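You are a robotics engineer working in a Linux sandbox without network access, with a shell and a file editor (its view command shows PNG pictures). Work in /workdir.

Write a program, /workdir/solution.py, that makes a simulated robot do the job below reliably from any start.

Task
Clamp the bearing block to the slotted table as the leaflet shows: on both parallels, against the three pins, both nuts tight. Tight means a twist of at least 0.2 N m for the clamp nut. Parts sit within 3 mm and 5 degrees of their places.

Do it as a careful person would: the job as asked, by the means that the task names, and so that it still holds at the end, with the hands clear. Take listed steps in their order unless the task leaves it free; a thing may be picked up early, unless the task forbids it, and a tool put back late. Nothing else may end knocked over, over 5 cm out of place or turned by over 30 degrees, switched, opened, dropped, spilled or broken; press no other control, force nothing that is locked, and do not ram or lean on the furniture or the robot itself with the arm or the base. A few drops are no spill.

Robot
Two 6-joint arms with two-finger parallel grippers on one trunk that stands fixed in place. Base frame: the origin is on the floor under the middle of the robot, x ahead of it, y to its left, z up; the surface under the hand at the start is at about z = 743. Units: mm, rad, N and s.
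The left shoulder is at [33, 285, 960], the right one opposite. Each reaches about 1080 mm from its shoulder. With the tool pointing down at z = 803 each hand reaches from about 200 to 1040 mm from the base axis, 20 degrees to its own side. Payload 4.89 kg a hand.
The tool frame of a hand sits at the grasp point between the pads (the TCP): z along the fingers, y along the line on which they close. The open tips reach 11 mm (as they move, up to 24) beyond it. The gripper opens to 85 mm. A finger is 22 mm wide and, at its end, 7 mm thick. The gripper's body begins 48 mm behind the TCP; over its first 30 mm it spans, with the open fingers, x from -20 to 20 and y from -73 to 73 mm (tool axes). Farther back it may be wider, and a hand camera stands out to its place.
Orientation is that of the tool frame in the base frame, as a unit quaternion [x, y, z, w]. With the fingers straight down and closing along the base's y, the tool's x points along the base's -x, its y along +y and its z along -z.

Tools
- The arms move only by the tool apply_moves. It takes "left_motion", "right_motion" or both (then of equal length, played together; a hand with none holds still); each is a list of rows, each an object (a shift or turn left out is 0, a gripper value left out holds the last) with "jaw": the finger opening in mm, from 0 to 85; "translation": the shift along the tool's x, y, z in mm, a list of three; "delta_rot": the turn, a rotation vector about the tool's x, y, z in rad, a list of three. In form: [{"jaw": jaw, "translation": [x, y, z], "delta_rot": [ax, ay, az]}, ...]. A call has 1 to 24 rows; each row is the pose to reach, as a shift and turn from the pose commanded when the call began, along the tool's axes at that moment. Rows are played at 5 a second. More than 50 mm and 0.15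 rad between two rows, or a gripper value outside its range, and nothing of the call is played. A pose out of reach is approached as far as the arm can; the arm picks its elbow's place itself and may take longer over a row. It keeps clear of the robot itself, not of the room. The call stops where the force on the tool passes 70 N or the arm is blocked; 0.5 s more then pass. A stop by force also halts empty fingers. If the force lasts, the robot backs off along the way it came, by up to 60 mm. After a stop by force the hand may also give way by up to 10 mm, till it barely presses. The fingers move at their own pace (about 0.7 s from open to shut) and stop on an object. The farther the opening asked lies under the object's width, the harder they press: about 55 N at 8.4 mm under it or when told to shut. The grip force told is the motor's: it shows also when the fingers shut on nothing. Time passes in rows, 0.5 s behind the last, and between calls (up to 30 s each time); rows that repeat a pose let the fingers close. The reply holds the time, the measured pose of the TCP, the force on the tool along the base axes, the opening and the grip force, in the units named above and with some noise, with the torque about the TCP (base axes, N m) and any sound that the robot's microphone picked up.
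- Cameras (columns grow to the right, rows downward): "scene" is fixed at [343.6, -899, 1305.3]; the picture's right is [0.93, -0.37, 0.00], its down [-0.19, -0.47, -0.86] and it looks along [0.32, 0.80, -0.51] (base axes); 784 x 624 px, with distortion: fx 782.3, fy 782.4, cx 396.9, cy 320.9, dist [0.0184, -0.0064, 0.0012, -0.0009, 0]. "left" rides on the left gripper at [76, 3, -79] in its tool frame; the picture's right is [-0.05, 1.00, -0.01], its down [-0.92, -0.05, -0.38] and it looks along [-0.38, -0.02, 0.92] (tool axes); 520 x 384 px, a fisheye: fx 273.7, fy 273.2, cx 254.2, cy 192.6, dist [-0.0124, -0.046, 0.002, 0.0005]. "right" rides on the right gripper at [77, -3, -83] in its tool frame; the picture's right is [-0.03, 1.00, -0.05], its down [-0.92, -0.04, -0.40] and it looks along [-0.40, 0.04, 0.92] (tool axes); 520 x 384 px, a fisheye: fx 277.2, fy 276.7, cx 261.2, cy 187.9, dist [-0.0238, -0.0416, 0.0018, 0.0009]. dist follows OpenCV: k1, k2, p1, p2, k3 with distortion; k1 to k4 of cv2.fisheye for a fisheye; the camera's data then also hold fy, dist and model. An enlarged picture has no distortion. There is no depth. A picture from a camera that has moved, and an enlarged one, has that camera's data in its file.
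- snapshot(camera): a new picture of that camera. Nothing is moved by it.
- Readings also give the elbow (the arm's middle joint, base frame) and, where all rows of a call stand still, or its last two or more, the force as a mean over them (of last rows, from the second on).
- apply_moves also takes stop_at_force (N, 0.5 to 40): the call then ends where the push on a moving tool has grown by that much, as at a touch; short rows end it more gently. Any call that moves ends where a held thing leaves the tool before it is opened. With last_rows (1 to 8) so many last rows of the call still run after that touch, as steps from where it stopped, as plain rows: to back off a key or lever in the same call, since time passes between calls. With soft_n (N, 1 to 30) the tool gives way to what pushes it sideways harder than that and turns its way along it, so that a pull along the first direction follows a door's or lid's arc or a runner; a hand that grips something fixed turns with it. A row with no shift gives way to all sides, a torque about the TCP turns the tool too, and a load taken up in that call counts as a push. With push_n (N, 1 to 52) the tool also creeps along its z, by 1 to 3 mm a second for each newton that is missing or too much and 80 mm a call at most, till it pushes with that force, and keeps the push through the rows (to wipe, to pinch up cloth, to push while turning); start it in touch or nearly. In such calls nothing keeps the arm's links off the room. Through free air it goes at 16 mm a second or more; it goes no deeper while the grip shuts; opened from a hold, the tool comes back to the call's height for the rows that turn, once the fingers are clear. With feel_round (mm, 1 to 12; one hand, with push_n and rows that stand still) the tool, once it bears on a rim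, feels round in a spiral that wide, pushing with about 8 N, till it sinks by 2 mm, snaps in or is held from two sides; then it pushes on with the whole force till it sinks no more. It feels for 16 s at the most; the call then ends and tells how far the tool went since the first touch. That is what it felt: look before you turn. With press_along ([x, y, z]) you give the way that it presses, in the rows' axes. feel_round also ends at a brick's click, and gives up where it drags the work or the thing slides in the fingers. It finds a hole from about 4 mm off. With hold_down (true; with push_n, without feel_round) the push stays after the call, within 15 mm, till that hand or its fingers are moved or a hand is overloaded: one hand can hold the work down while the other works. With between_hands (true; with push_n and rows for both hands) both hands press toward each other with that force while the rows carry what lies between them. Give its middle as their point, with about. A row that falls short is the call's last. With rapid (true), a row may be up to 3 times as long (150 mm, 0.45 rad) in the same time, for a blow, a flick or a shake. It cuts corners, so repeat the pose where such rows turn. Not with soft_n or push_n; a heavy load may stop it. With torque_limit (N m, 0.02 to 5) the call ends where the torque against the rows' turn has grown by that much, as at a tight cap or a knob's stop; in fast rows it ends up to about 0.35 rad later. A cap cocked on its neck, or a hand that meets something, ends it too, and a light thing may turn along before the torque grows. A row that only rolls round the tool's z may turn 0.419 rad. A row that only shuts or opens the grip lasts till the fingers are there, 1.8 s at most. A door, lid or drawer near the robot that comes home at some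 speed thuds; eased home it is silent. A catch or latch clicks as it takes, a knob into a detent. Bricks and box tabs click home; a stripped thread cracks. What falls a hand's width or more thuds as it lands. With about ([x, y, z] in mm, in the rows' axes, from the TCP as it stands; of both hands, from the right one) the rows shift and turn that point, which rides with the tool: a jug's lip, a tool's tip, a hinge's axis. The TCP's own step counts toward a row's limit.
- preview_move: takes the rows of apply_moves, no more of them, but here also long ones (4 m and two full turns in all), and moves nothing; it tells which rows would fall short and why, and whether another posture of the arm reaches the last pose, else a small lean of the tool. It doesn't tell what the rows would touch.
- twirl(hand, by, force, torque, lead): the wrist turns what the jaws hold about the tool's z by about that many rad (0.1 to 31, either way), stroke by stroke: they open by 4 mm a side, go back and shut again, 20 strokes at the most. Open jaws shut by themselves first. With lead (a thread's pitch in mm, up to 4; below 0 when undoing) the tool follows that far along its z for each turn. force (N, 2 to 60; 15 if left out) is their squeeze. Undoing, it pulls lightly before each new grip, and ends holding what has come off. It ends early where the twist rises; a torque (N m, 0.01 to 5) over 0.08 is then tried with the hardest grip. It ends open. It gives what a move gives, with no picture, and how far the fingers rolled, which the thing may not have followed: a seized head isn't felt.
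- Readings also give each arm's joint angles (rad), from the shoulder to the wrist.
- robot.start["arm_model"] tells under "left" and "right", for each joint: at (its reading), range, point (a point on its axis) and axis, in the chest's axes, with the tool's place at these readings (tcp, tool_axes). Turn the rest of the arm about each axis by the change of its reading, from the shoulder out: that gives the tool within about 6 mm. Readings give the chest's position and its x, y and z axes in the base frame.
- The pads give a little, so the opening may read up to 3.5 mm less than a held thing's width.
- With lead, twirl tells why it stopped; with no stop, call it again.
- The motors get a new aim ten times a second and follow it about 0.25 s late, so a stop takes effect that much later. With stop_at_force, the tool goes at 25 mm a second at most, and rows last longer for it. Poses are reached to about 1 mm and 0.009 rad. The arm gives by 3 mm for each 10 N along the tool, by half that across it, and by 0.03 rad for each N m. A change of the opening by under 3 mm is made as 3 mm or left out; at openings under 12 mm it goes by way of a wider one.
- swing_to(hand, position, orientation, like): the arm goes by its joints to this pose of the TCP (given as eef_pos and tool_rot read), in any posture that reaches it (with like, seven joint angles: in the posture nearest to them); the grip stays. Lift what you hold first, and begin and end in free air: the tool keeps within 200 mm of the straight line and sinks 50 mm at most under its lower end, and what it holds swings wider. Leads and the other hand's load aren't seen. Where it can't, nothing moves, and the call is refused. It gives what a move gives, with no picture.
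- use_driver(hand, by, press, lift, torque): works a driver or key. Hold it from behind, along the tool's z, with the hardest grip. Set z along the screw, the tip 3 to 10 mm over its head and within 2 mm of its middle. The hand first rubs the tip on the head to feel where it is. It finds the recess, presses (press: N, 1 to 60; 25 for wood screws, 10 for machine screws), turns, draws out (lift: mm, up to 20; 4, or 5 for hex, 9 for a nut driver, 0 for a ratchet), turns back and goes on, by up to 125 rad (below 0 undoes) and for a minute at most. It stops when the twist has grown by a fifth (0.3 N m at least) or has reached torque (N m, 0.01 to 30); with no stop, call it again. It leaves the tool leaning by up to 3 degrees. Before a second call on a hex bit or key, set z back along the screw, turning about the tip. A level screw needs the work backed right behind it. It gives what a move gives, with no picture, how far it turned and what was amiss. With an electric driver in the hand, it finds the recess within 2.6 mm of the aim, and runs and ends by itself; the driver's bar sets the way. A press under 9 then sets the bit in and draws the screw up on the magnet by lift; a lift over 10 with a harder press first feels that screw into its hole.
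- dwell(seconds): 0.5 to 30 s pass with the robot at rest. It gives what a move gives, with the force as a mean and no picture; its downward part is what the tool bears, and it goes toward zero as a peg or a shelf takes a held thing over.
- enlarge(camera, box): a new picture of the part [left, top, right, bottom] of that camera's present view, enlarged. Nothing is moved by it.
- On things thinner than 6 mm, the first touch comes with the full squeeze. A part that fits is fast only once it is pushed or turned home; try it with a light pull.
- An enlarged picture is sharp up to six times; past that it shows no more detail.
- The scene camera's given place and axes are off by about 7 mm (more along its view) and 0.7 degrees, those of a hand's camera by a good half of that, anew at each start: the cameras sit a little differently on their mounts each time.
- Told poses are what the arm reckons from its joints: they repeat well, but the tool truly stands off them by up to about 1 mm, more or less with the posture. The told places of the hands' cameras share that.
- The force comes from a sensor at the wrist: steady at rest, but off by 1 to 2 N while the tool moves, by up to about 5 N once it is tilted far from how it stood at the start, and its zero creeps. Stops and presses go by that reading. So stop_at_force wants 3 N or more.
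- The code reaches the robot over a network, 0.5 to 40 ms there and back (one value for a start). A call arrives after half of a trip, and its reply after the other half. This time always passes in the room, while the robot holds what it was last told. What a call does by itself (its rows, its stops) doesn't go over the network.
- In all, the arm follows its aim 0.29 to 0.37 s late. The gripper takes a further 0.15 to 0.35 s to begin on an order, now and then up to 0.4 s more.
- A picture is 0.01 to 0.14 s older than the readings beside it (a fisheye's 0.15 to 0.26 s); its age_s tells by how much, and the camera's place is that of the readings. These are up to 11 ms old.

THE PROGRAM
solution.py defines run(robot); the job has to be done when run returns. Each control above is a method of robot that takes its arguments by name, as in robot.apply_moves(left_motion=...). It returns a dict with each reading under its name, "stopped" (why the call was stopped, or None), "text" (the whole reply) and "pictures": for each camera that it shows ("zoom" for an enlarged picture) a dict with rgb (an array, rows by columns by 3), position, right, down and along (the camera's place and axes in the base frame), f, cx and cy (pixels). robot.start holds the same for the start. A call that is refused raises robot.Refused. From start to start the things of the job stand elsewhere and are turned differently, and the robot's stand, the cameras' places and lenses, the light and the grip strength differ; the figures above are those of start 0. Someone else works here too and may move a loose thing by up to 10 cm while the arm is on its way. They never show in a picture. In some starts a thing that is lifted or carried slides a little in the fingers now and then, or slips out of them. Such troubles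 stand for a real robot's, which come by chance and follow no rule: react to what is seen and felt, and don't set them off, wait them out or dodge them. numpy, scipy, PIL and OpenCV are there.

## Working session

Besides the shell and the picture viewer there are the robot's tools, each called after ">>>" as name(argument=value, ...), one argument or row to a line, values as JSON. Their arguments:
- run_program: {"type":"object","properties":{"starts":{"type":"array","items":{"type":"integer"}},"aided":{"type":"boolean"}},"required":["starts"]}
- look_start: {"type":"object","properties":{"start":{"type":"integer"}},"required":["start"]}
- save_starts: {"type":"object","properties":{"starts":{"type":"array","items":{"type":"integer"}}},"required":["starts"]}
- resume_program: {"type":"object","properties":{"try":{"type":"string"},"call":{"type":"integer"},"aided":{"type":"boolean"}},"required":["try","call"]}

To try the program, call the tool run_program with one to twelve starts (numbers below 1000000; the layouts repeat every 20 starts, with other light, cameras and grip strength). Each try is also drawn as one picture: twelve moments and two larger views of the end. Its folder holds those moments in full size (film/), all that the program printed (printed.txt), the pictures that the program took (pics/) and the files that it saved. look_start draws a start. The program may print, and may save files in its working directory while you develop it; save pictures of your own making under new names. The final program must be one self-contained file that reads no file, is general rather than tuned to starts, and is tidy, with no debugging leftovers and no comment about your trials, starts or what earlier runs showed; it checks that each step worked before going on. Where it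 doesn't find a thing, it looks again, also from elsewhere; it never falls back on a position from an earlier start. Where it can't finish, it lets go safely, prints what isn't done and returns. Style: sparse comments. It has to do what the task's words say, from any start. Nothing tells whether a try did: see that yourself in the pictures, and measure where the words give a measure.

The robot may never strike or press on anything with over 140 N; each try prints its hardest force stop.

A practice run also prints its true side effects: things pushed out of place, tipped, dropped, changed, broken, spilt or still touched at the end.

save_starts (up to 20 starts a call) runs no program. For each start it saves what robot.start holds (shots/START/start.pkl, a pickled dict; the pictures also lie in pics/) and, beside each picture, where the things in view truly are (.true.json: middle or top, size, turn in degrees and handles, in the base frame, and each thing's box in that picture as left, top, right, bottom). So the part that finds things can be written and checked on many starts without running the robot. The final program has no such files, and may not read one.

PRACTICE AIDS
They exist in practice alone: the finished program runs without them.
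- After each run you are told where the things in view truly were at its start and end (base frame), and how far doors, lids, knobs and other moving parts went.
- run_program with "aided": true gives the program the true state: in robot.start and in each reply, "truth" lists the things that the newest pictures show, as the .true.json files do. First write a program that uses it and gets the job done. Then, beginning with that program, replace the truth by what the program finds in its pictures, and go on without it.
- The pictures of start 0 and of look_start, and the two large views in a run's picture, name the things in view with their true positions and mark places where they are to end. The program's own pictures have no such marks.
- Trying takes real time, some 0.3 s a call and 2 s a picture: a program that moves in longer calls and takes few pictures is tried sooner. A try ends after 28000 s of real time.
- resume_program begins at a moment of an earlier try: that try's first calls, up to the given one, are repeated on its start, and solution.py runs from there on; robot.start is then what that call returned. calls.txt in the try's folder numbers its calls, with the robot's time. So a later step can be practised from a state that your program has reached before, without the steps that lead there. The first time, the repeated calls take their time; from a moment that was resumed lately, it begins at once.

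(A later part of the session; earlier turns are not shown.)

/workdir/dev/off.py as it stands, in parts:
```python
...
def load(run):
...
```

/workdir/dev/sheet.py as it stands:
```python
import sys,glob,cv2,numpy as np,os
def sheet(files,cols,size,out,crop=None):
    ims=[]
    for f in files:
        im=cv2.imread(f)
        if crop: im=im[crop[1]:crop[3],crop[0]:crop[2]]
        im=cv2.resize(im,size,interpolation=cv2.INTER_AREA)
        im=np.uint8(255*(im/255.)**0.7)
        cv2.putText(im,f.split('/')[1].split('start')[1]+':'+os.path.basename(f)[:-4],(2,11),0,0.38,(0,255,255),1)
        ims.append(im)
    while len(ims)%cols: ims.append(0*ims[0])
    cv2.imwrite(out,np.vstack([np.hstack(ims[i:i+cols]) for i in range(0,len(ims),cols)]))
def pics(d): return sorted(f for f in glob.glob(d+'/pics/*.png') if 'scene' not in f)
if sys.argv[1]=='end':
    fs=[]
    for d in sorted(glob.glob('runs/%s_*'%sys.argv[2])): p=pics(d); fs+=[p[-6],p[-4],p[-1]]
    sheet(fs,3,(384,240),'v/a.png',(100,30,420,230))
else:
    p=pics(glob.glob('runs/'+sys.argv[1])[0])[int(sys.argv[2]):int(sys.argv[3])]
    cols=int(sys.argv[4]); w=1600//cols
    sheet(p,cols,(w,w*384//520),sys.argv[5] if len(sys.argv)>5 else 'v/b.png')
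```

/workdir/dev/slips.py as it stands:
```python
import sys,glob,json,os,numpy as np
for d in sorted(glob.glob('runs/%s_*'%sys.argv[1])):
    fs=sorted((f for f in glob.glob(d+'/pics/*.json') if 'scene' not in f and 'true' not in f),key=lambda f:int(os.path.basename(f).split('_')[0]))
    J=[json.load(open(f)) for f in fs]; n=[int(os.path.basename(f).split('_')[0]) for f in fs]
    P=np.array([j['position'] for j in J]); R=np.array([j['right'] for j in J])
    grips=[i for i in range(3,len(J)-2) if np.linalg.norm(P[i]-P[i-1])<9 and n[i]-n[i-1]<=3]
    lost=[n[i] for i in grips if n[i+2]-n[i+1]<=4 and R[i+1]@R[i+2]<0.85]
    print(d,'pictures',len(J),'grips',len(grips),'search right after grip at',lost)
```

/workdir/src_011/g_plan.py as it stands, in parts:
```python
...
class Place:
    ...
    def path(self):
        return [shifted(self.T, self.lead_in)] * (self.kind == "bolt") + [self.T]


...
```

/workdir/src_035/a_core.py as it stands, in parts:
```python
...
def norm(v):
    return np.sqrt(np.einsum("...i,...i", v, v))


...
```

View /workdir/v/a.png

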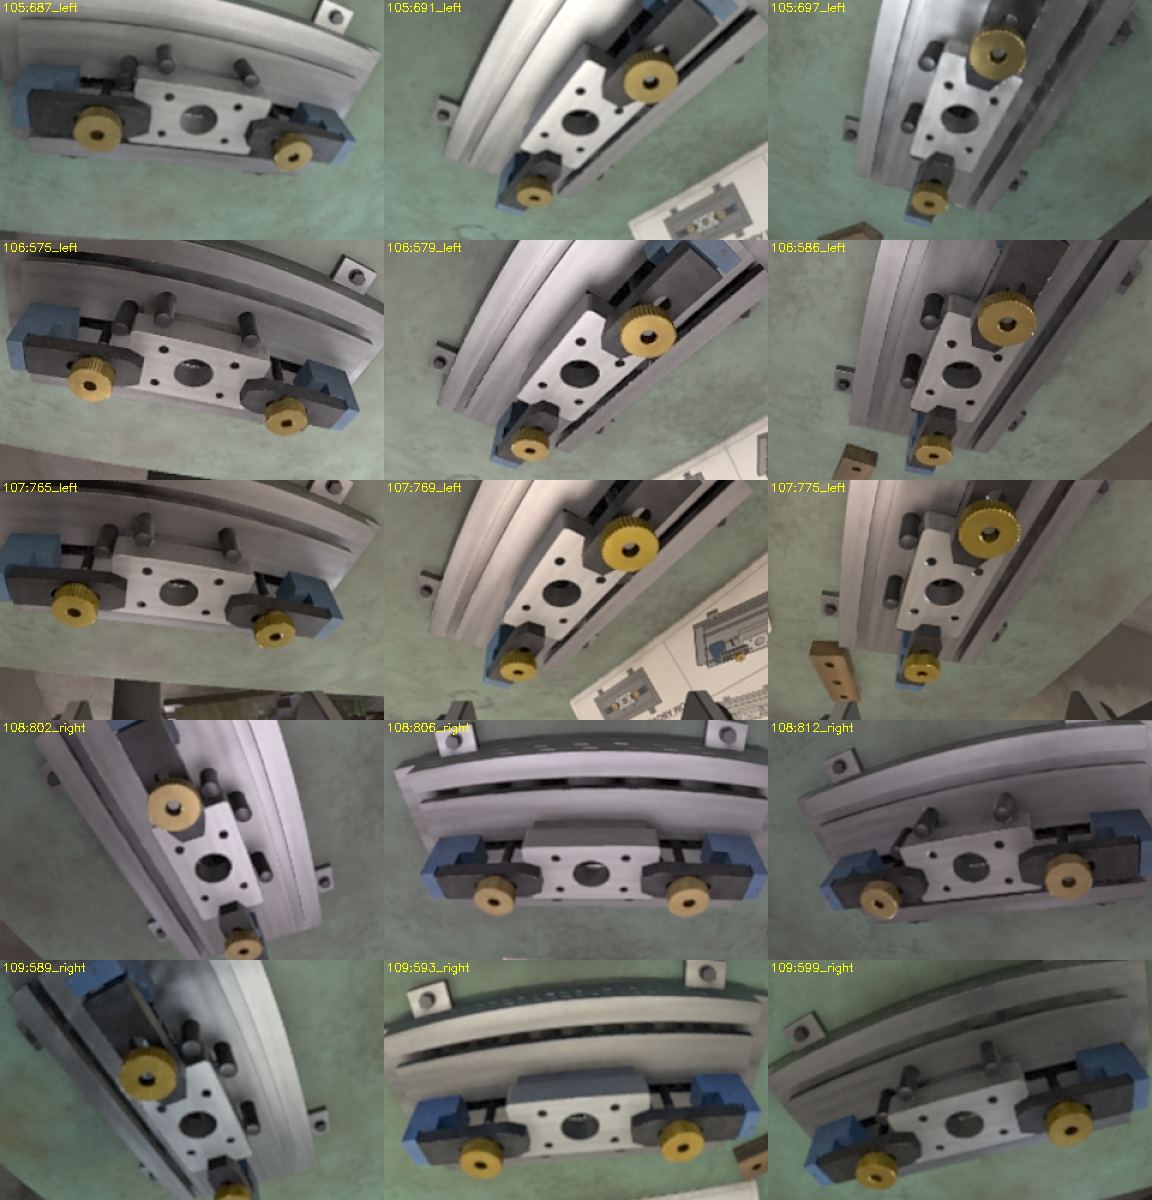

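```bash
cd /workdir && cat > dev/slipsheet.py <<'E'
import sys,glob,json,os,cv2,numpy as np
ims=[]
for d in sorted(sum((glob.glob('runs/%s_*'%a) for a in sys.argv[1:]),[])):
    fs=sorted((f for f in glob.glob(d+'/pics/*.json') if 'scene' not in f and 'true' not in f),key=lambda f:int(os.path.basename(f).split('_')[0]))
    J=[json.load(open(f)) for f in fs]; n=[int(os.path.basename(f).split('_')[0]) for f in fs]
    P=np.array([j['position'] for j in J]); R=np.array([j['right'] for j in J])
    grips=[i for i in range(3,len(J)-2) if np.linalg.norm(P[i]-P[i-1])<9 and n[i]-n[i-1]<=3]
    for i in grips:
        if n[i+2]-n[i+1]<=4 and R[i+1]@R[i+2]<0.85:
            for k in (i,i+3):
                im=cv2.imread(fs[k][:-4]+'png'); im=im[140:384,110:410] if k==i else im[20:330,70:450]
                im=np.uint8(255*(cv2.resize(im,(220,180),interpolation=cv2.INTER_AREA)/255.)**.7)
                cv2.putText(im,'%s:%d'%(d.split('start')[1],n[k]),(2,11),0,.4,(0,255,255),1); ims.append(im)
while len(ims)%6: ims.append(0*ims[0])
cv2.imwrite('v/b.png',np.vstack([np.hstack(ims[i:i+6]) for i in range(0,len(ims),6)]))
E
timeout 100 python3 dev/slipsheet.py 035 036; sed -n '108,116p' runs/035_start101/calls.txt | cut -c1-200
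```

```text
108 218.9 s snapshot
109 220.8 s apply_moves
110 220.8 s snapshot
111 222.9 s apply_moves
112 226.8 s apply_moves
113 226.8 s snapshot
114 229.2 s apply_moves
115 232.5 s apply_moves
116 234.2 s apply_moves
```

View /workdir/v/b.png

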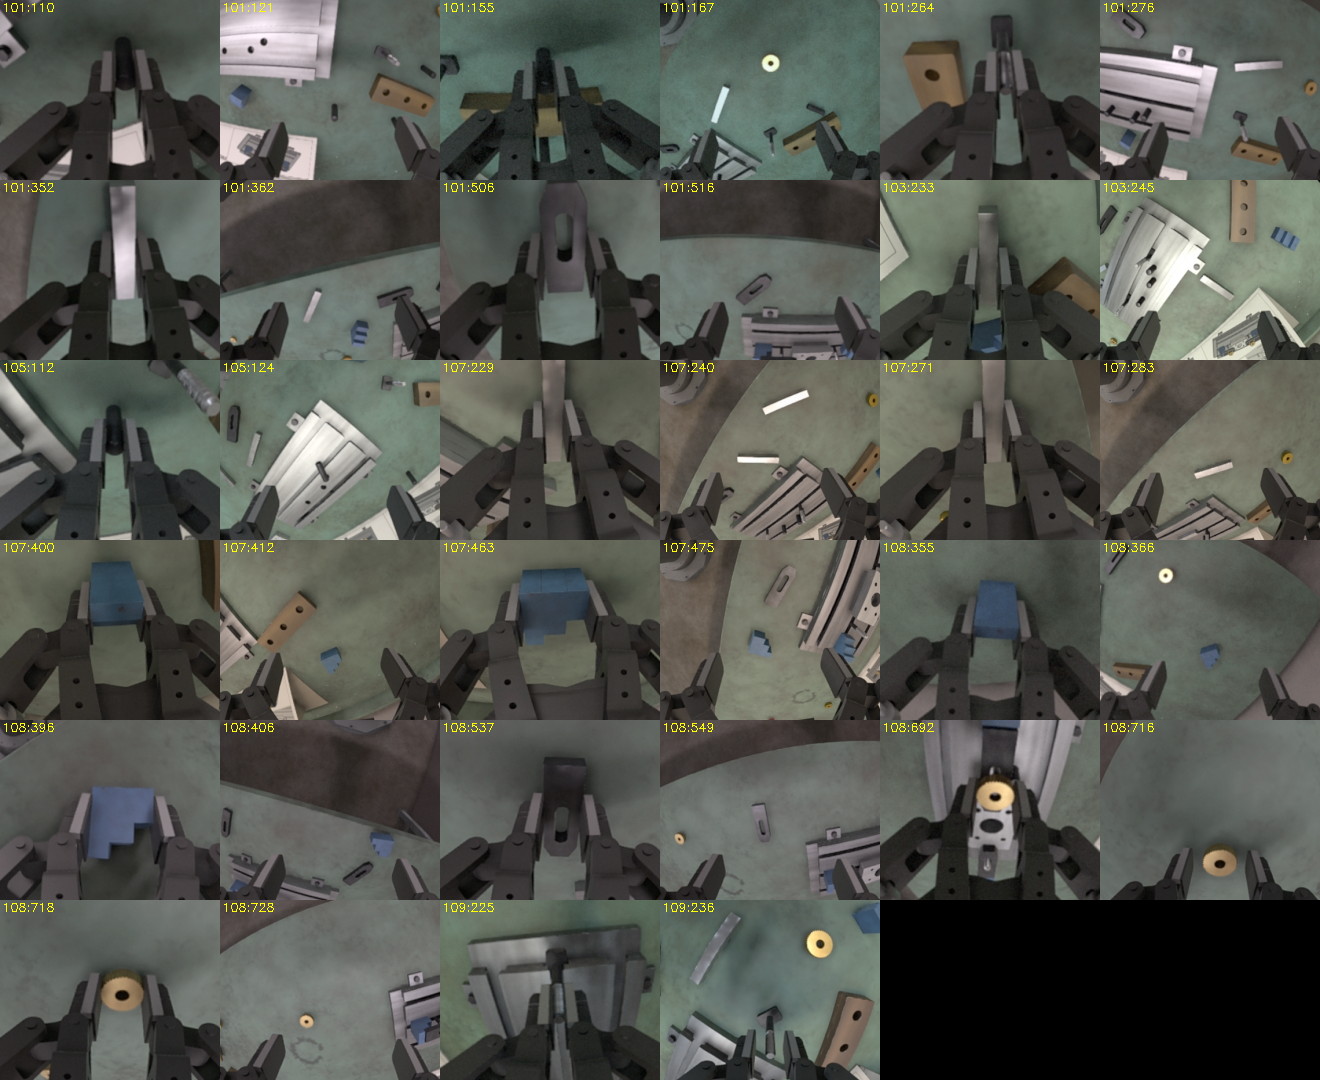

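>>> run_program(
  starts=[110,111,112,113,114],
)

```text
start 110: the program ran to its end; ended at 1175 s after 577 calls; force stops 0; side effects: none; picture: runs/037_start110/film.png
truly, at the start (base frame, mm): bearing block middle [987.0, -334.0, 754.0], turned -144.0 degrees; stop pin middle [824.0, 379.0, 765.0], turned 159.0 degrees; stop pin middle [898.0, 232.0, 765.0], turned 163.0 degrees; stop pin middle [807.0, 177.0, 773.0], turned -76.0 degrees; tee bolt middle [671.0, 203.0, 779.0], turned -88.0 degrees; ground parallel middle [837.0, 363.0, 751.0], turned -165.0 degrees; stepped packer middle [570.0, 307.0, 766.0], turned 116.0 degrees; slotted strap middle [592.0, 135.0, 750.0], turned 33.0 degrees; tee bolt middle [746.0, -228.0, 779.0], turned -93.0 degrees; ground parallel middle [578.0, -3.0, 751.0], turned -116.0 degrees; stepped packer middle [748.0, -480.0, 766.0], turned -145.0 degrees; slotted strap middle [818.0, -283.0, 750.0], turned 80.0 degrees; clamp nut middle [724.0, 358.0, 751.0], turned -97.0 degrees; clamp nut middle [584.0, -335.0, 751.0], turned -143.0 degrees; dowel block middle [802.0, 223.0, 755.0], turned -85.0 degrees
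truly, at the end (base frame, mm): bearing block middle [743.0, -33.0, 796.0], turned -87.0 degrees; stop pin middle [772.0, -3.0, 778.0], turned 161.0 degrees; stop pin middle [776.0, -60.0, 778.0], turned -155.0 degrees; stop pin middle [758.0, 20.0, 778.0], turned -78.0 degrees; tee bolt middle [738.0, 32.0, 792.0], turned -89.0 degrees; ground parallel middle [759.0, -32.0, 779.0], turned 93.0 degrees; stepped packer middle [735.0, 74.0, 794.0], turned 93.0 degrees; slotted strap middle [737.0, 41.0, 813.0], turned 94.0 degrees; tee bolt middle [745.0, -98.0, 792.0], turned -90.0 degrees; ground parallel middle [726.0, -34.0, 779.0], turned -87.0 degrees; stepped packer middle [748.0, -140.0, 794.0], turned -87.0 degrees; slotted strap middle [746.0, -106.0, 813.0], turned -87.0 degrees; clamp nut middle [738.0, 32.0, 826.0], turned 122.0 degrees; clamp nut middle [745.0, -98.0, 826.0], turned 87.0 degrees

start 111: the program ran to its end; ended at 998 s after 504 calls; force stops 0; side effects: none; picture: runs/037_start111/film.png
truly, at the start (base frame, mm): bearing block middle [921.0, -108.0, 744.0], turned -175.0 degrees; stop pin middle [796.0, 471.0, 755.0], turned -84.0 degrees; stop pin middle [781.0, 420.0, 755.0], turned -44.0 degrees; stop pin middle [797.0, 161.0, 755.0], turned 158.0 degrees; tee bolt middle [585.0, 335.0, 768.0], turned -80.0 degrees; ground parallel middle [488.0, 172.0, 741.0], turned -163.0 degrees; stepped packer middle [513.0, 416.0, 756.0], turned -15.0 degrees; slotted strap middle [639.0, 287.0, 740.0], turned -20.0 degrees; tee bolt middle [815.0, -159.0, 768.0], turned -77.0 degrees; ground parallel middle [823.0, 103.0, 741.0], turned 158.0 degrees; stepped packer middle [828.0, -68.0, 756.0], turned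 109.0 degrees; slotted strap middle [511.0, 71.0, 740.0], turned 18.0 degrees; clamp nut middle [604.0, 396.0, 741.0], turned 67.0 degrees; clamp nut middle [653.0, -195.0, 741.0], turned 78.0 degrees; dowel block middle [709.0, 368.0, 745.0], turned -59.0 degrees
truly, at the end (base frame, mm): bearing block middle [693.0, 107.0, 785.0], turned -77.0 degrees; stop pin middle [728.0, 88.0, 768.0], turned -104.0 degrees; stop pin middle [716.0, 141.0, 767.0], turned 153.0 degrees; tee bolt middle [678.0, 168.0, 781.0], turned -80.0 degrees; ground parallel middle [676.0, 102.0, 768.0], turned 103.0 degrees; stepped packer middle [669.0, 207.0, 783.0], turned 103.0 degrees; slotted strap middle [676.0, 176.0, 801.0], turned 103.0 degrees; tee bolt middle [706.0, 46.0, 781.0], turned 100.0 degrees; ground parallel middle [709.0, 111.0, 768.0], turned 103.0 degrees; stepped packer middle [716.0, 8.0, 783.0], turned -77.0 degrees; slotted strap middle [707.0, 39.0, 801.0], turned -77.0 degrees; clamp nut middle [678.0, 168.0, 813.0], turned -71.0 degrees; clamp nut middle [706.0, 47.0, 813.0], turned 30.0 degrees

start 112: the program ran to its end; ended at 1004 s after 500 calls; force stops 0; side effects: none; picture: runs/037_start112/film.png
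truly, at the start (base frame, mm): bearing block middle [709.0, -322.0, 751.0], turned 109.0 degrees; stop pin middle [663.0, 301.0, 763.0], turned -60.0 degrees; stop pin middle [744.0, 90.0, 763.0], turned 165.0 degrees; stop pin middle [768.0, -1.0, 763.0], turned -79.0 degrees; tee bolt middle [498.0, 92.0, 776.0], turned -72.0 degrees; ground parallel middle [393.0, 11.0, 748.0], turned -120.0 degrees; stepped packer middle [852.0, 254.0, 764.0], turned -46.0 degrees; slotted strap middle [451.0, -92.0, 747.0], turned -178.0 degrees; tee bolt middle [563.0, -247.0, 776.0], turned -88.0 degrees; ground parallel middle [455.0, 202.0, 748.0], turned -134.0 degrees; stepped packer middle [637.0, -275.0, 764.0], turned -7.0 degrees; slotted strap middle [501.0, -269.0, 747.0], turned -14.0 degrees; clamp nut middle [531.0, 188.0, 748.0], turned 110.0 degrees; clamp nut middle [547.0, -363.0, 748.0], turned -41.0 degrees; dowel block middle [687.0, 218.0, 752.0], turned -147.0 degrees; die spring middle [488.0, -543.0, 765.0], turned -146.0 degrees
truly, at the end (base frame, mm): bearing block middle [591.0, -56.0, 794.0], turned -97.0 degrees; stop pin middle [618.0, -89.0, 776.0], turned -75.0 degrees; stop pin middle [626.0, -32.0, 776.0], turned -75.0 degrees; tee bolt middle [598.0, 8.0, 790.0], turned -100.0 degrees; ground parallel middle [574.0, -54.0, 777.0], turned -97.0 degrees; stepped packer middle [604.0, 49.0, 792.0], turned 83.0 degrees; slotted strap middle [580.0, -129.0, 810.0], turned -96.0 degrees; tee bolt middle [582.0, -120.0, 790.0], turned -100.0 degrees; ground parallel middle [606.0, -57.0, 777.0], turned 82.0 degrees; stepped packer middle [577.0, -161.0, 792.0], turned -97.0 degrees; slotted strap middle [600.0, 16.0, 810.0], turned 83.0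 degrees; clamp nut middle [598.0, 8.0, 823.0], turned 47.0 degrees; clamp nut middle [582.0, -120.0, 823.0], turned -106.0 degrees; die spring middle [488.0, -543.0, 765.0], turned -146.0 degrees; stripper nut middle [403.0, -598.0, 749.0], turned 131.0 degrees

start 113: the program ran to its end; ended at 1037 s after 510 calls; force stops 0; side effects: none; picture: runs/037_start113/film.png
truly, at the start (base frame, mm): bearing block middle [726.0, -320.0, 749.0], turned -40.0 degrees; stop pin middle [926.0, 51.0, 760.0], turned -76.0 degrees; stop pin middle [829.0, 148.0, 760.0], turned 33.0 degrees; stop pin middle [685.0, 58.0, 760.0], turned 117.0 degrees; tee bolt middle [507.0, 38.0, 773.0], turned -144.0 degrees; ground parallel middle [683.0, -379.0, 746.0], turned -55.0 degrees; stepped packer middle [734.0, -69.0, 761.0], turned -16.0 degrees; slotted strap middle [555.0, 236.0, 745.0], turned -6.0 degrees; tee bolt middle [530.0, -285.0, 773.0], turned -123.0 degrees; ground parallel middle [417.0, -116.0, 746.0], turned -83.0 degrees; stepped packer middle [482.0, -211.0, 761.0], turned 146.0 degrees; slotted strap middle [477.0, 153.0, 745.0], turned 148.0 degrees; clamp nut middle [656.0, 276.0, 746.0], turned 82.0 degrees; clamp nut middle [474.0, -409.0, 746.0], turned 64.0 degrees; dowel block middle [708.0, 159.0, 750.0], turned -133.0 degrees; die spring middle [542.0, -587.0, 763.0], turned -40.0 degrees
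truly, at the end (base frame, mm): bearing block middle [629.0, -116.0, 790.0], turned 82.0 degrees; stop pin middle [655.0, -147.0, 772.0], turned -52.0 degrees; stop pin middle [662.0, -93.0, 772.0], turned 38.0 degrees; tee bolt middle [636.0, -55.0, 786.0], turned -100.0 degrees; ground parallel middle [644.0, -119.0, 773.0], turned 83.0 degrees; stepped packer middle [641.0, -15.0, 788.0], turned 83.0 degrees; slotted strap middle [619.0, -186.0, 806.0], turned -98.0 degrees; tee bolt middle [620.0, -179.0, 786.0], turned -100.0 degrees; ground parallel middle [613.0, -114.0, 773.0], turned -97.0 degrees; stepped packer middle [615.0, -218.0, 788.0], turned -97.0 degrees; slotted strap middle [636.0, -47.0, 806.0], turned 84.0 degrees; clamp nut middle [636.0, -55.0, 818.0], turned 81.0 degrees; clamp nut middle [620.0, -179.0, 818.0], turned 155.0 degrees; die spring middle [542.0, -587.0, 763.0], turned -40.0 degrees

start 114: the program ran to its end; ended at 1026 s after 516 calls; force stops 0; side effects: none; picture: runs/037_start114/film.png
truly, at the start (base frame, mm): bearing block middle [768.0, -316.0, 747.0], turned -124.0 degrees; stop pin middle [995.0, 179.0, 758.0], turned -19.0 degrees; stop pin middle [846.0, 164.0, 765.0], turned 167.0 degrees; stop pin middle [754.0, 134.0, 758.0], turned 149.0 degrees; tee bolt middle [782.0, 174.0, 771.0], turned -122.0 degrees; ground parallel middle [640.0, 187.0, 745.0], turned -68.0 degrees; stepped packer middle [778.0, 314.0, 759.0], turned -46.0 degrees; slotted strap middle [577.0, 1.0, 744.0], turned -2.0 degrees; tee bolt middle [649.0, -270.0, 771.0], turned -99.0 degrees; ground parallel middle [586.0, -167.0, 745.0], turned 29.0 degrees; stepped packer middle [658.0, -486.0, 759.0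], turned -28.0 degrees; slotted strap middle [841.0, -460.0, 744.0], turned -101.0 degrees; clamp nut middle [707.0, 197.0, 745.0], turned 61.0 degrees; clamp nut middle [703.0, -440.0, 745.0], turned -28.0 degrees; die spring middle [608.0, -527.0, 763.0], turned -63.0 degrees
truly, at the end (base frame, mm): bearing block middle [744.0, -45.0, 787.0], turned -99.0 degrees; stop pin middle [777.0, -24.0, 770.0], turned 120.0 degrees; tee bolt middle [752.0, 14.0, 783.0], turned -102.0 degrees; ground parallel middle [760.0, -47.0, 771.0], turned -99.0 degrees; stepped packer middle [760.0, 53.0, 785.0], turned 81.0 degrees; slotted strap middle [733.0, -112.0, 802.0], turned -99.0 degrees; tee bolt middle [734.0, -105.0, 783.0], turned -102.0 degrees; ground parallel middle [729.0, -42.0, 771.0], turned 80.0 degrees; stepped packer middle [729.0, -143.0, 785.0], turned -99.0 degrees; slotted strap middle [754.0, 22.0, 802.0], turned 81.0 degrees; clamp nut middle [752.0, 14.0, 815.0], turned -120.0 degrees; clamp nut middle [734.0, -105.0, 815.0], turned 9.0 degrees; die spring middle [608.0, -527.0, 763.0], turned -63.0 degrees
```

```bash
cd /workdir && cat > v/end037.txt <<'E'
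110:B 743 -33 796 -87;P 772 -3 778 0;P 776 -60 778 0;P 758 20 778 0;T 738 32 792 -89;G 759 -32 779 93;K 735 74 794 93;S 737 41 813 94;T 745 -98 792 -90;G 726 -34 779 -87;K 748 -140 794 -87;S 746 -106 813 -87;N 738 32 826 0;N 745 -98 826 0
111:B 693 107 785 -77;P 728 88 768 0;P 716 141 767 0;T 678 168 781 -80;G 676 102 768 103;K 669 207 783 103;S 676 176 801 103;T 706 46 781 100;G 709 111 768 103;K 716 8 783 -77;S 707 39 801 -77;N 678 168 813 0;N 706 47 813 0
112:B 591 -56 794 -97;P 618 -89 776 0;P 626 -32 776 0;T 598 8 790 -100;G 574 -54 777 -97;K 604 49 792 83;S 580 -129 810 -96;T 582 -120 790 -100;G 606 -57 777 82;K 577 -161 792 -97;S 600 16 810 83;N 598 8 823 0;N 582 -120 823 0
113:B 629 -116 790 82;P 655 -147 772 0;P 662 -93 772 0;T 636 -55 786 -100;G 644 -119 773 83;K 641 -15 788 83;S 619 -186 806 -98;T 620 -179 786 -100;G 613 -114 773 -97;K 615 -218 788 -97;S 636 -47 806 84;N 636 -55 818 0;N 620 -179 818 0
114:B 744 -45 787 -99;P 777 -24 770 0;T 752 14 783 -102;G 760 -47 771 -99;K 760 53 785 81;S 733 -112 802 -99;T 734 -105 783 -102;G 729 -42 771 80;K 729 -143 785 -99;S 754 22 802 81;N 752 14 815 0;N 734 -105 815 0
E
python3 dev/meas.py v/end037.txt; wc -c runs/037_*/printed.txt | tail -1; timeout 100 python3 dev/slips.py 037; python3 dev/sheet.py end 037
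```

```text
110 worst shift 1.2 mm (tee bolt), height 0.4, turn 3.5 deg (tee bolt)
111 worst shift 2.3 mm (ground parallel), height 0.6, turn 3.1 deg (tee bolt)
112 worst shift 1.5 mm (ground parallel), height 0.5, turn 2.5 deg (tee bolt)
113 worst shift 1.2 mm (slotted strap), height 0.4, turn 2.8 deg (tee bolt)
114 worst shift 1.4 mm (ground parallel), height 0.6, turn 3.0 deg (tee bolt)
0 total
runs/037_start110 pictures 169 grips 16 search right after grip at [318]
runs/037_start111 pictures 148 grips 14 search right after grip at []
runs/037_start112 pictures 148 grips 14 search right after grip at []
runs/037_start113 pictures 148 grips 14 search right after grip at []
runs/037_start114 pictures 161 grips 14 search right after grip at []
```

View /workdir/v/a.png

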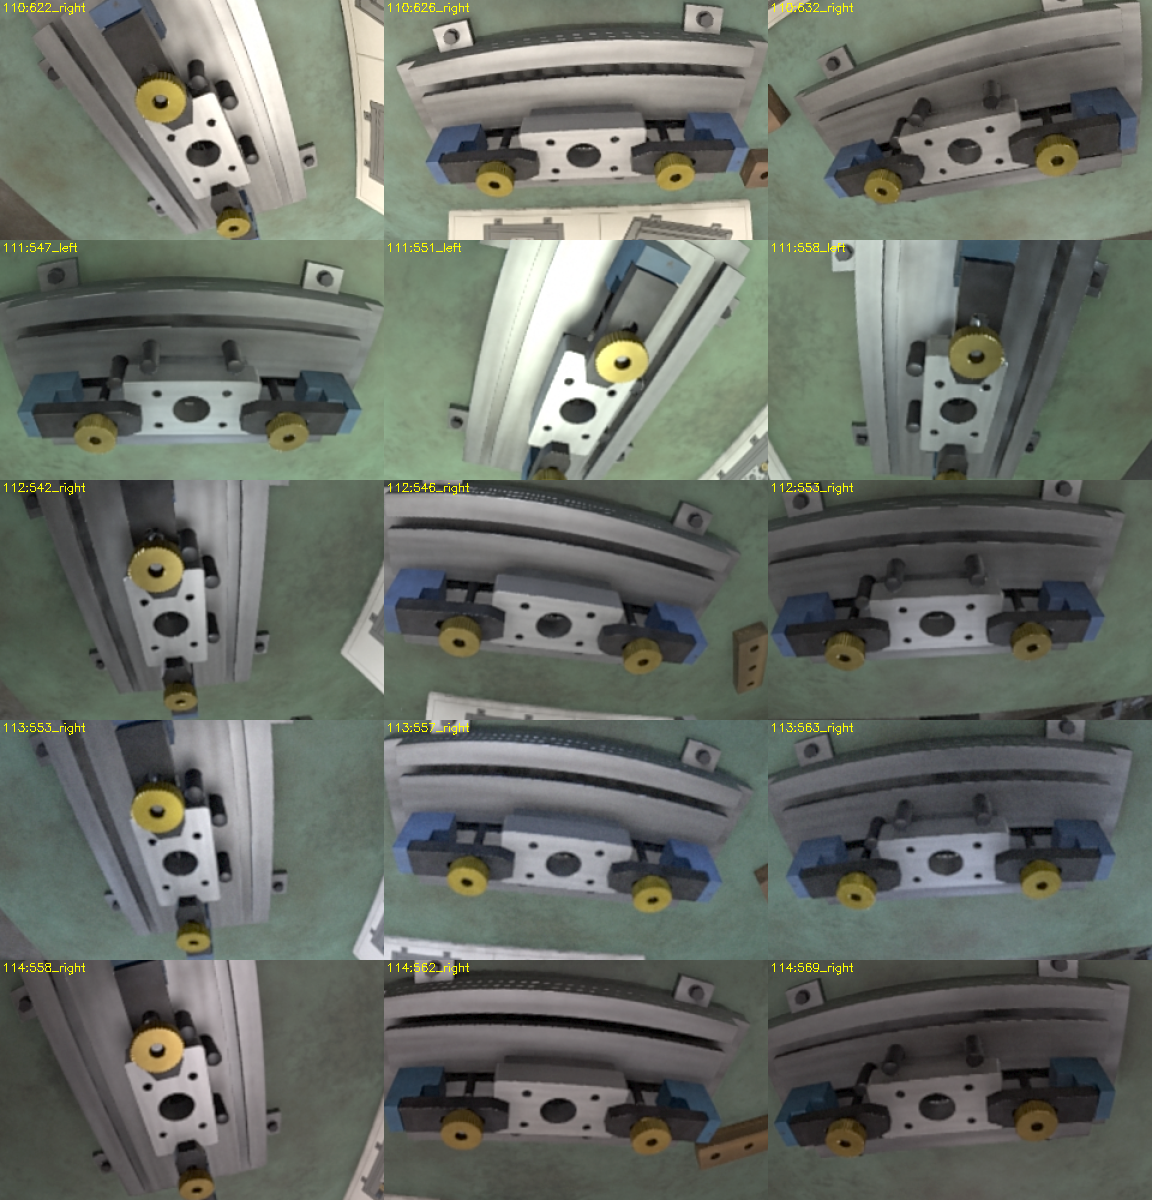

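>>> run_program(
  starts=[115,116,117,118,119],
)

```text
start 115: the program ran to its end; ended at 1008 s after 505 calls; force stops 0; side effects: none; picture: runs/038_start115/film.png
truly, at the start (base frame, mm): bearing block middle [865.0, -173.0, 757.0], turned -89.0 degrees; stop pin middle [746.0, 284.0, 767.0], turned -155.0 degrees; stop pin middle [810.0, 313.0, 767.0], turned 138.0 degrees; stop pin middle [904.0, 152.0, 767.0], turned -180.0 degrees; tee bolt middle [886.0, 197.0, 780.0], turned -84.0 degrees; ground parallel middle [697.0, 272.0, 754.0], turned 59.0 degrees; stepped packer middle [587.0, 318.0, 768.0], turned -158.0 degrees; slotted strap middle [568.0, 111.0, 753.0], turned 110.0 degrees; tee bolt middle [620.0, -208.0, 780.0], turned -111.0 degrees; ground parallel middle [568.0, -113.0, 754.0], turned -152.0 degrees; stepped packer middle [708.0, -437.0, 768.0], turned -12.0 degrees; slotted strap middle [642.0, -93.0, 753.0], turned 104.0 degrees; clamp nut middle [704.0, 335.0, 754.0], turned -46.0 degrees; clamp nut middle [719.0, -243.0, 754.0], turned 0.0 degrees; dowel block middle [842.0, 256.0, 758.0], turned -130.0 degrees; die spring middle [808.0, -467.0, 771.0], turned -67.0 degrees
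truly, at the end (base frame, mm): bearing block middle [765.0, 28.0, 797.0], turned -90.0 degrees; stop pin middle [795.0, 54.0, 780.0], turned 135.0 degrees; stop pin middle [795.0, 1.0, 780.0], turned 180.0 degrees; ground parallel middle [750.0, 28.0, 781.0], turned -90.0 degrees; stepped packer middle [766.0, 128.0, 795.0], turned 90.0 degrees; slotted strap middle [766.0, 95.0, 812.0], turned 89.0 degrees; tee bolt middle [764.0, -34.0, 793.0], turned -93.0 degrees; ground parallel middle [781.0, 29.0, 781.0], turned 90.0 degrees; stepped packer middle [765.0, -73.0, 795.0], turned -90.0 degrees; slotted strap middle [765.0, -42.0, 812.0], turned -91.0 degrees; clamp nut middle [765.0, 88.0, 825.0], turned 102.0 degrees; clamp nut middle [764.0, -34.0, 825.0], turned 38.0 degrees

start 116: the program ran to its end; ended at 992 s after 497 calls; force stops 0; side effects: none; picture: runs/038_start116/film.png
truly, at the start (base frame, mm): bearing block middle [740.0, -285.0, 743.0], turned -100.0 degrees; stop pin middle [653.0, 328.0, 754.0], turned -126.0 degrees; stop pin middle [661.0, 370.0, 754.0], turned 85.0 degrees; stop pin middle [651.0, 247.0, 754.0], turned 117.0 degrees; tee bolt middle [556.0, 233.0, 767.0], turned -78.0 degrees; ground parallel middle [539.0, -204.0, 741.0], turned -105.0 degrees; stepped packer middle [615.0, 386.0, 755.0], turned -11.0 degrees; slotted strap middle [818.0, 196.0, 740.0], turned 0.0 degrees; tee bolt middle [829.0, -164.0, 767.0], turned -52.0 degrees; ground parallel middle [500.0, 121.0, 741.0], turned 94.0 degrees; stepped packer middle [525.0, -61.0, 755.0], turned -71.0 degrees; slotted strap middle [457.0, 230.0, 740.0], turned 81.0 degrees; clamp nut middle [634.0, 460.0, 741.0], turned 51.0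 degrees; clamp nut middle [657.0, -245.0, 741.0], turned -162.0 degrees; dowel block middle [792.0, 324.0, 744.0], turned -61.0 degrees
truly, at the end (base frame, mm): bearing block middle [683.0, 89.0, 784.0], turned -82.0 degrees; stop pin middle [709.0, 118.0, 767.0], turned -126.0 degrees; stop pin middle [715.0, 65.0, 766.0], turned 85.0 degrees; ground parallel middle [697.0, 90.0, 767.0], turned -82.0 degrees; stepped packer middle [669.0, 187.0, 782.0], turned 98.0 degrees; slotted strap middle [691.0, 19.0, 799.0], turned -83.0 degrees; tee bolt middle [690.0, 28.0, 780.0], turned 96.0 degrees; ground parallel middle [667.0, 86.0, 767.0], turned 97.0 degrees; stepped packer middle [696.0, -12.0, 782.0], turned -82.0 degrees; slotted strap middle [673.0, 156.0, 799.0], turned 98.0 degrees; clamp nut middle [674.0, 148.0, 811.0], turned -177.0 degrees; clamp nut middle [690.0, 28.0, 811.0], turned 77.0 degrees

start 117: the program ran to its end; ended at 1146 s after 572 calls; force stops 0; side effects: none; picture: runs/038_start117/film.png
truly, at the start (base frame, mm): bearing block middle [984.0, -220.0, 751.0], turned 107.0 degrees; stop pin middle [957.0, 241.0, 762.0], turned -67.0 degrees; stop pin middle [793.0, 254.0, 762.0], turned 175.0 degrees; stop pin middle [929.0, 107.0, 762.0], turned 45.0 degrees; tee bolt middle [843.0, 267.0, 775.0], turned -91.0 degrees; ground parallel middle [684.0, 73.0, 748.0], turned -59.0 degrees; stepped packer middle [657.0, 163.0, 763.0], turned -36.0 degrees; slotted strap middle [637.0, 366.0, 747.0], turned 56.0 degrees; tee bolt middle [900.0, -172.0, 775.0], turned -66.0 degrees; ground parallel middle [589.0, -23.0, 748.0], turned -111.0 degrees; stepped packer middle [647.0, -202.0, 763.0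], turned 145.0 degrees; slotted strap middle [905.0, 16.0, 747.0], turned -39.0 degrees; clamp nut middle [748.0, 244.0, 748.0], turned 5.0 degrees; clamp nut middle [720.0, -384.0, 748.0], turned -124.0 degrees; die spring middle [782.0, -486.0, 764.0], turned -91.0 degrees; stripper nut middle [677.0, -525.0, 748.0], turned 89.0 degrees
truly, at the end (base frame, mm): bearing block middle [793.0, 35.0, 793.0], turned -91.0 degrees; stop pin middle [824.0, 5.0, 775.0], turned -68.0 degrees; stop pin middle [824.0, 62.0, 775.0], turned -1.0 degrees; tee bolt middle [793.0, 100.0, 789.0], turned -94.0 degrees; ground parallel middle [808.0, 33.0, 776.0], turned -91.0 degrees; stepped packer middle [793.0, 141.0, 791.0], turned 89.0 degrees; slotted strap middle [793.0, 107.0, 809.0], turned 88.0 degrees; tee bolt middle [791.0, -31.0, 789.0], turned 87.0 degrees; ground parallel middle [776.0, 34.0, 776.0], turned -90.0 degrees; stepped packer middle [791.0, -72.0, 791.0], turned -91.0 degrees; slotted strap middle [791.0, -38.0, 809.0], turned -90.0 degrees; clamp nut middle [793.0, 100.0, 822.0], turned -86.0 degrees; clamp nut middle [791.0, -31.0, 822.0], turned 168.0 degrees

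start 118: the program ran to its end; ended at 1108 s after 532 calls; force stops 0; side effects: none; picture: runs/038_start118/film.png
truly, at the start (base frame, mm): bearing block middle [754.0, -540.0, 746.0], turned -116.0 degrees; stop pin middle [1027.0, 83.0, 758.0], turned 130.0 degrees; stop pin middle [947.0, -36.0, 758.0], turned 69.0 degrees; stop pin middle [818.0, 39.0, 758.0], turned -115.0 degrees; tee bolt middle [696.0, 52.0, 772.0], turned -78.0 degrees; ground parallel middle [611.0, -36.0, 743.0], turned -168.0 degrees; stepped packer middle [685.0, 104.0, 759.0], turned 115.0 degrees; slotted strap middle [586.0, 20.0, 742.0], turned -137.0 degrees; tee bolt middle [774.0, -420.0, 772.0], turned -88.0 degrees; ground parallel middle [617.0, -133.0, 743.0], turned 16.0 degrees; stepped packer middle [599.0, -323.0, 759.0], turned 46.0 degrees; slotted strap middle [599.0, -470.0, 742.0], turned -14.0 degrees; clamp nut middle [816.0, 240.0, 743.0], turned 139.0 degrees; clamp nut middle [638.0, -615.0, 743.0], turned -6.0 degrees; dowel block middle [864.0, 82.0, 747.0], turned -59.0 degrees; die spring middle [609.0, -676.0, 761.0], turned -147.0 degrees
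truly, at the end (base frame, mm): bearing block middle [746.0, -173.0, 790.0], turned -102.0 degrees; stop pin middle [783.0, -151.0, 772.0], turned 95.0 degrees; stop pin middle [776.0, -125.0, 772.0], turned -153.0 degrees; tee bolt middle [759.0, -107.0, 786.0], turned -105.0 degrees; ground parallel middle [761.0, -177.0, 773.0], turned -102.0 degrees; stepped packer middle [768.0, -65.0, 788.0], turned 78.0 degrees; slotted strap middle [728.0, -248.0, 807.0], turned -102.0 degrees; tee bolt middle [731.0, -238.0, 786.0], turned 75.0 degrees; ground parallel middle [729.0, -170.0, 773.0], turned 78.0 degrees; stepped packer middle [723.0, -280.0, 788.0], turned -102.0 degrees; slotted strap middle [760.0, -99.0, 807.0], turned 78.0 degrees; clamp nut middle [759.0, -107.0, 821.0], turned -51.0 degrees; clamp nut middle [731.0, -238.0, 821.0], turned -172.0 degrees

start 119: the program ran to its end; ended at 992 s after 499 calls; force stops 0; side effects: none; picture: runs/038_start119/film.png
truly, at the start (base frame, mm): bearing block middle [704.0, -321.0, 748.0], turned -20.0 degrees; stop pin middle [679.0, 184.0, 759.0], turned 141.0 degrees; stop pin middle [835.0, 118.0, 759.0], turned 118.0 degrees; stop pin middle [543.0, 71.0, 759.0], turned 108.0 degrees; tee bolt middle [633.0, 117.0, 772.0], turned -92.0 degrees; ground parallel middle [826.0, -379.0, 745.0], turned -2.0 degrees; stepped packer middle [459.0, 72.0, 760.0], turned -171.0 degrees; slotted strap middle [475.0, -158.0, 744.0], turned 92.0 degrees; tee bolt middle [523.0, -196.0, 772.0], turned -116.0 degrees; ground parallel middle [428.0, -91.0, 745.0], turned 81.0 degrees; stepped packer middle [765.0, -214.0, 760.0], turned -104.0 degrees; slotted strap middle [515.0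, 11.0, 744.0], turned 127.0 degrees; clamp nut middle [612.0, 227.0, 745.0], turned 88.0 degrees; clamp nut middle [608.0, -420.0, 745.0], turned -8.0 degrees; dowel block middle [753.0, 202.0, 749.0], turned -88.0 degrees; die spring middle [511.0, -576.0, 761.0], turned -146.0 degrees
truly, at the end (base frame, mm): bearing block middle [636.0, -86.0, 790.0], turned 82.0 degrees; stop pin middle [661.0, -38.0, 772.0], turned 122.0 degrees; stop pin middle [663.0, -118.0, 772.0], turned 119.0 degrees; stop pin middle [670.0, -63.0, 772.0], turned 31.0 degrees; tee bolt middle [644.0, -23.0, 786.0], turned -101.0 degrees; stepped packer middle [649.0, 18.0, 788.0], turned 82.0 degrees; slotted strap middle [625.0, -157.0, 806.0], turned -97.0 degrees; tee bolt middle [627.0, -149.0, 786.0], turned -100.0 degrees; ground parallel middle [620.0, -85.0, 773.0], turned 82.0 degrees; stepped packer middle [622.0, -190.0, 788.0], turned -98.0 degrees; slotted strap middle [644.0, -15.0, 806.0], turned 83.0 degrees; clamp nut middle [644.0, -23.0, 819.0], turned -92.0 degrees; clamp nut middle [627.0, -149.0, 819.0], turned 138.0 degrees; die spring middle [511.0, -576.0, 761.0], turned -146.0 degrees
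```

```bash
cd /workdir && cat > v/end038.txt <<'E'
115:B 765 28 797 -90;P 795 54 780 0;P 795 1 780 0;G 750 28 781 -90;K 766 128 795 90;S 766 95 812 89;T 764 -34 793 -93;G 781 29 781 90;K 765 -73 795 -90;S 765 -42 812 -91;N 765 88 825 0;N 764 -34 825 0
116:B 683 89 784 -82;P 709 118 767 0;P 715 65 766 0;G 697 90 767 -82;K 669 187 782 98;S 691 19 799 -83;T 690 28 780 96;G 667 86 767 97;K 696 -12 782 -82;S 673 156 799 98;N 674 148 811 0;N 690 28 811 0
117:B 793 35 793 -91;P 824 5 775 0;P 824 62 775 0;T 793 100 789 -94;G 808 33 776 -91;K 793 141 791 89;S 793 107 809 88;T 791 -31 789 87;G 776 34 776 -90;K 791 -72 791 -91;S 791 -38 809 -90;N 793 100 822 0;N 791 -31 822 0
118:B 746 -173 790 -102;P 783 -151 772 0;P 776 -125 772 0;T 759 -107 786 -105;G 761 -177 773 -102;K 768 -65 788 78;S 728 -248 807 -102;T 731 -238 786 75;G 729 -170 773 78;K 723 -280 788 -102;S 760 -99 807 78;N 759 -107 821 0;N 731 -238 821 0
119:B 636 -86 790 82;P 661 -38 772 0;P 663 -118 772 0;P 670 -63 772 0;T 644 -23 786 -101;K 649 18 788 82;S 625 -157 806 -97;T 627 -149 786 -100;G 620 -85 773 82;K 622 -190 788 -98;S 644 -15 806 83;N 644 -23 819 0;N 627 -149 819 0
E
python3 dev/meas.py v/end038.txt; wc -c runs/038_*/printed.txt | tail -1; timeout 100 python3 dev/slips.py 038; python3 dev/sheet.py end 038; timeout 100 python3 dev/slipsheet.py 037 038; md5sum solution.py runs/038_start119/solution.py runs/035_start100/solution.py; tail -12 solution.py
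```

```text
115 worst shift 1.6 mm (ground parallel), height 0.5, turn 2.7 deg (tee bolt)
116 worst shift 1.3 mm (bearing block), height 0.6, turn 1.3 deg (tee bolt)
117 worst shift 1.3 mm (slotted strap), height 0.5, turn 3.3 deg (tee bolt)
118 worst shift 1.8 mm (slotted strap), height 0.6, turn 2.9 deg (tee bolt)
119 worst shift 1.4 mm (slotted strap), height 0.5, turn 3.5 deg (tee bolt)
0 total
runs/038_start115 pictures 148 grips 14 search right after grip at []
runs/038_start116 pictures 148 grips 14 search right after grip at []
runs/038_start117 pictures 173 grips 17 search right after grip at [351]
runs/038_start118 pictures 148 grips 14 search right after grip at []
runs/038_start119 pictures 148 grips 14 search right after grip at []
b713f2e648ed4aaa44b54dc5650c9bfc  solution.py
b713f2e648ed4aaa44b54dc5650c9bfc  runs/038_start119/solution.py
b713f2e648ed4aaa44b54dc5650c9bfc  runs/035_start100/solution.py
            self.use(None)


def run(robot):
    job = Job(robot)
    try:
        job.work()
    except (Trouble, Hopeless) as reason:
        undone = [place.kind for place in job.places if not place.thing] or list(STEPS)
        print(f"Not finished: {reason}. Not in place: {', '.join(undone)}.")
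    finally:
        job.withdraw()
```

View /workdir/v/a.png

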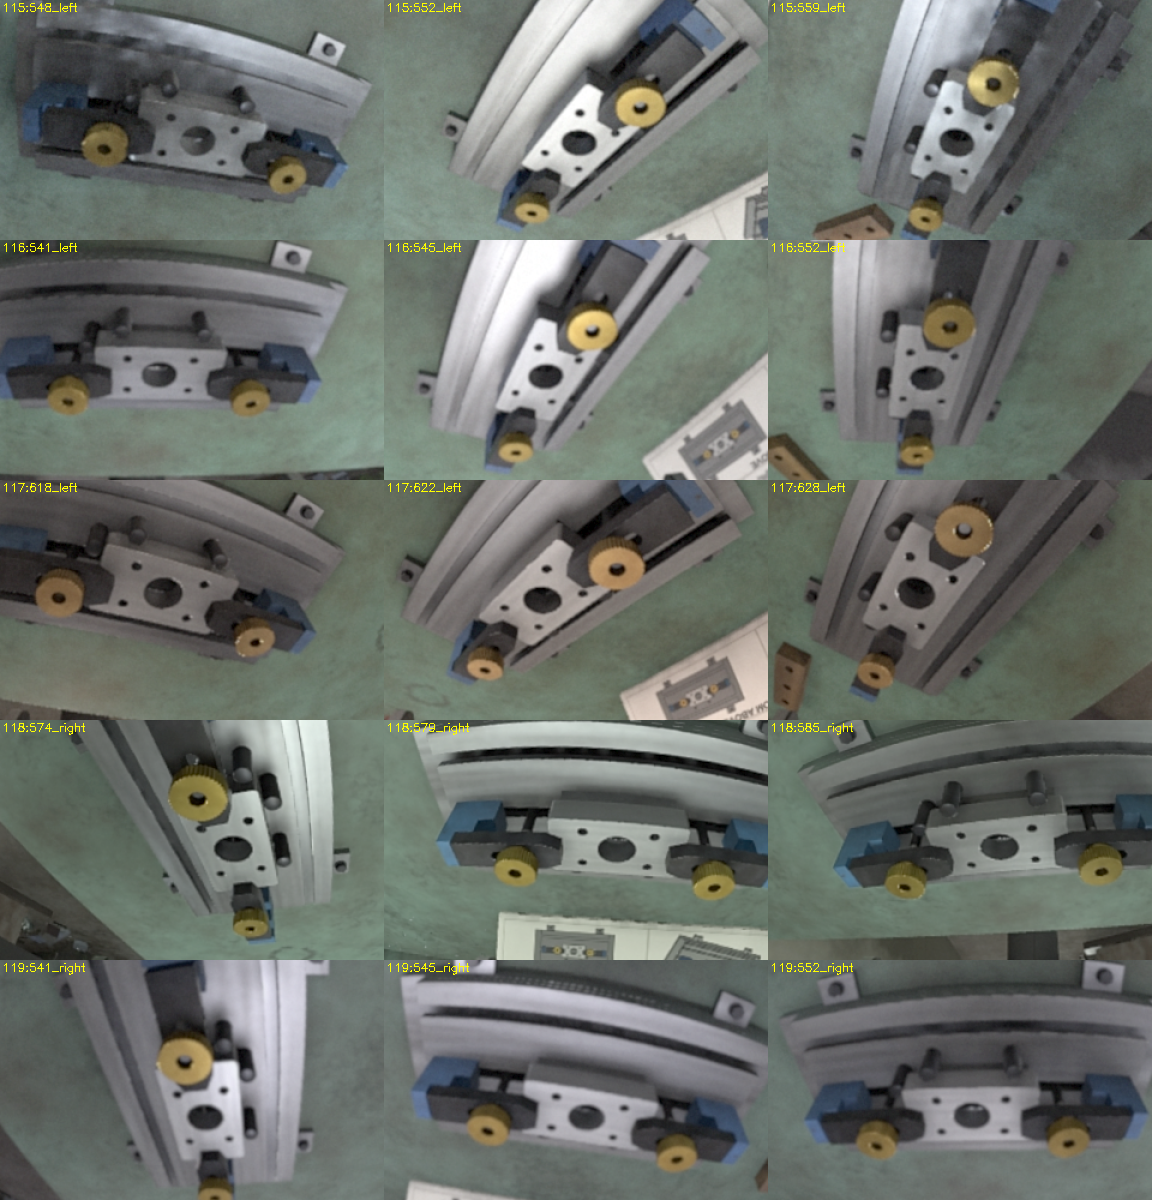

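View /workdir/v/b.png

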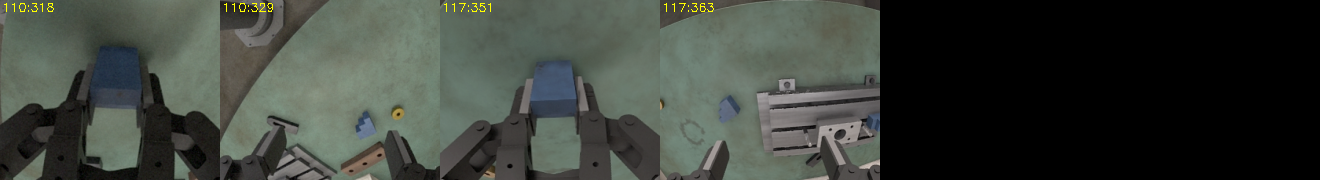

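```bash
cd /workdir && md5sum solution.py runs/03[5-8]_*/solution.py | cut -d' ' -f1 | sort | uniq -c && python3 -m py_compile solution.py && grep -c -E "truth|pickle|dev overlay|[^_.a-z]open\(" solution.py; cat v/end03[5-8].txt > v/all.txt && python3 dev/meas.py v/all.txt | awk '{if($4>s)s=$4; for(i=1;i<=NF;i++) if($i=="turn"&&$(i+1)>t)t=$(i+1)} END{print NR" tries, worst shift "s" mm, worst turn "t" deg"}'
```

```text
     21 b713f2e648ed4aaa44b54dc5650c9bfc
0
20 tries, worst shift 2.3 mm, worst turn 3.8 deg
```

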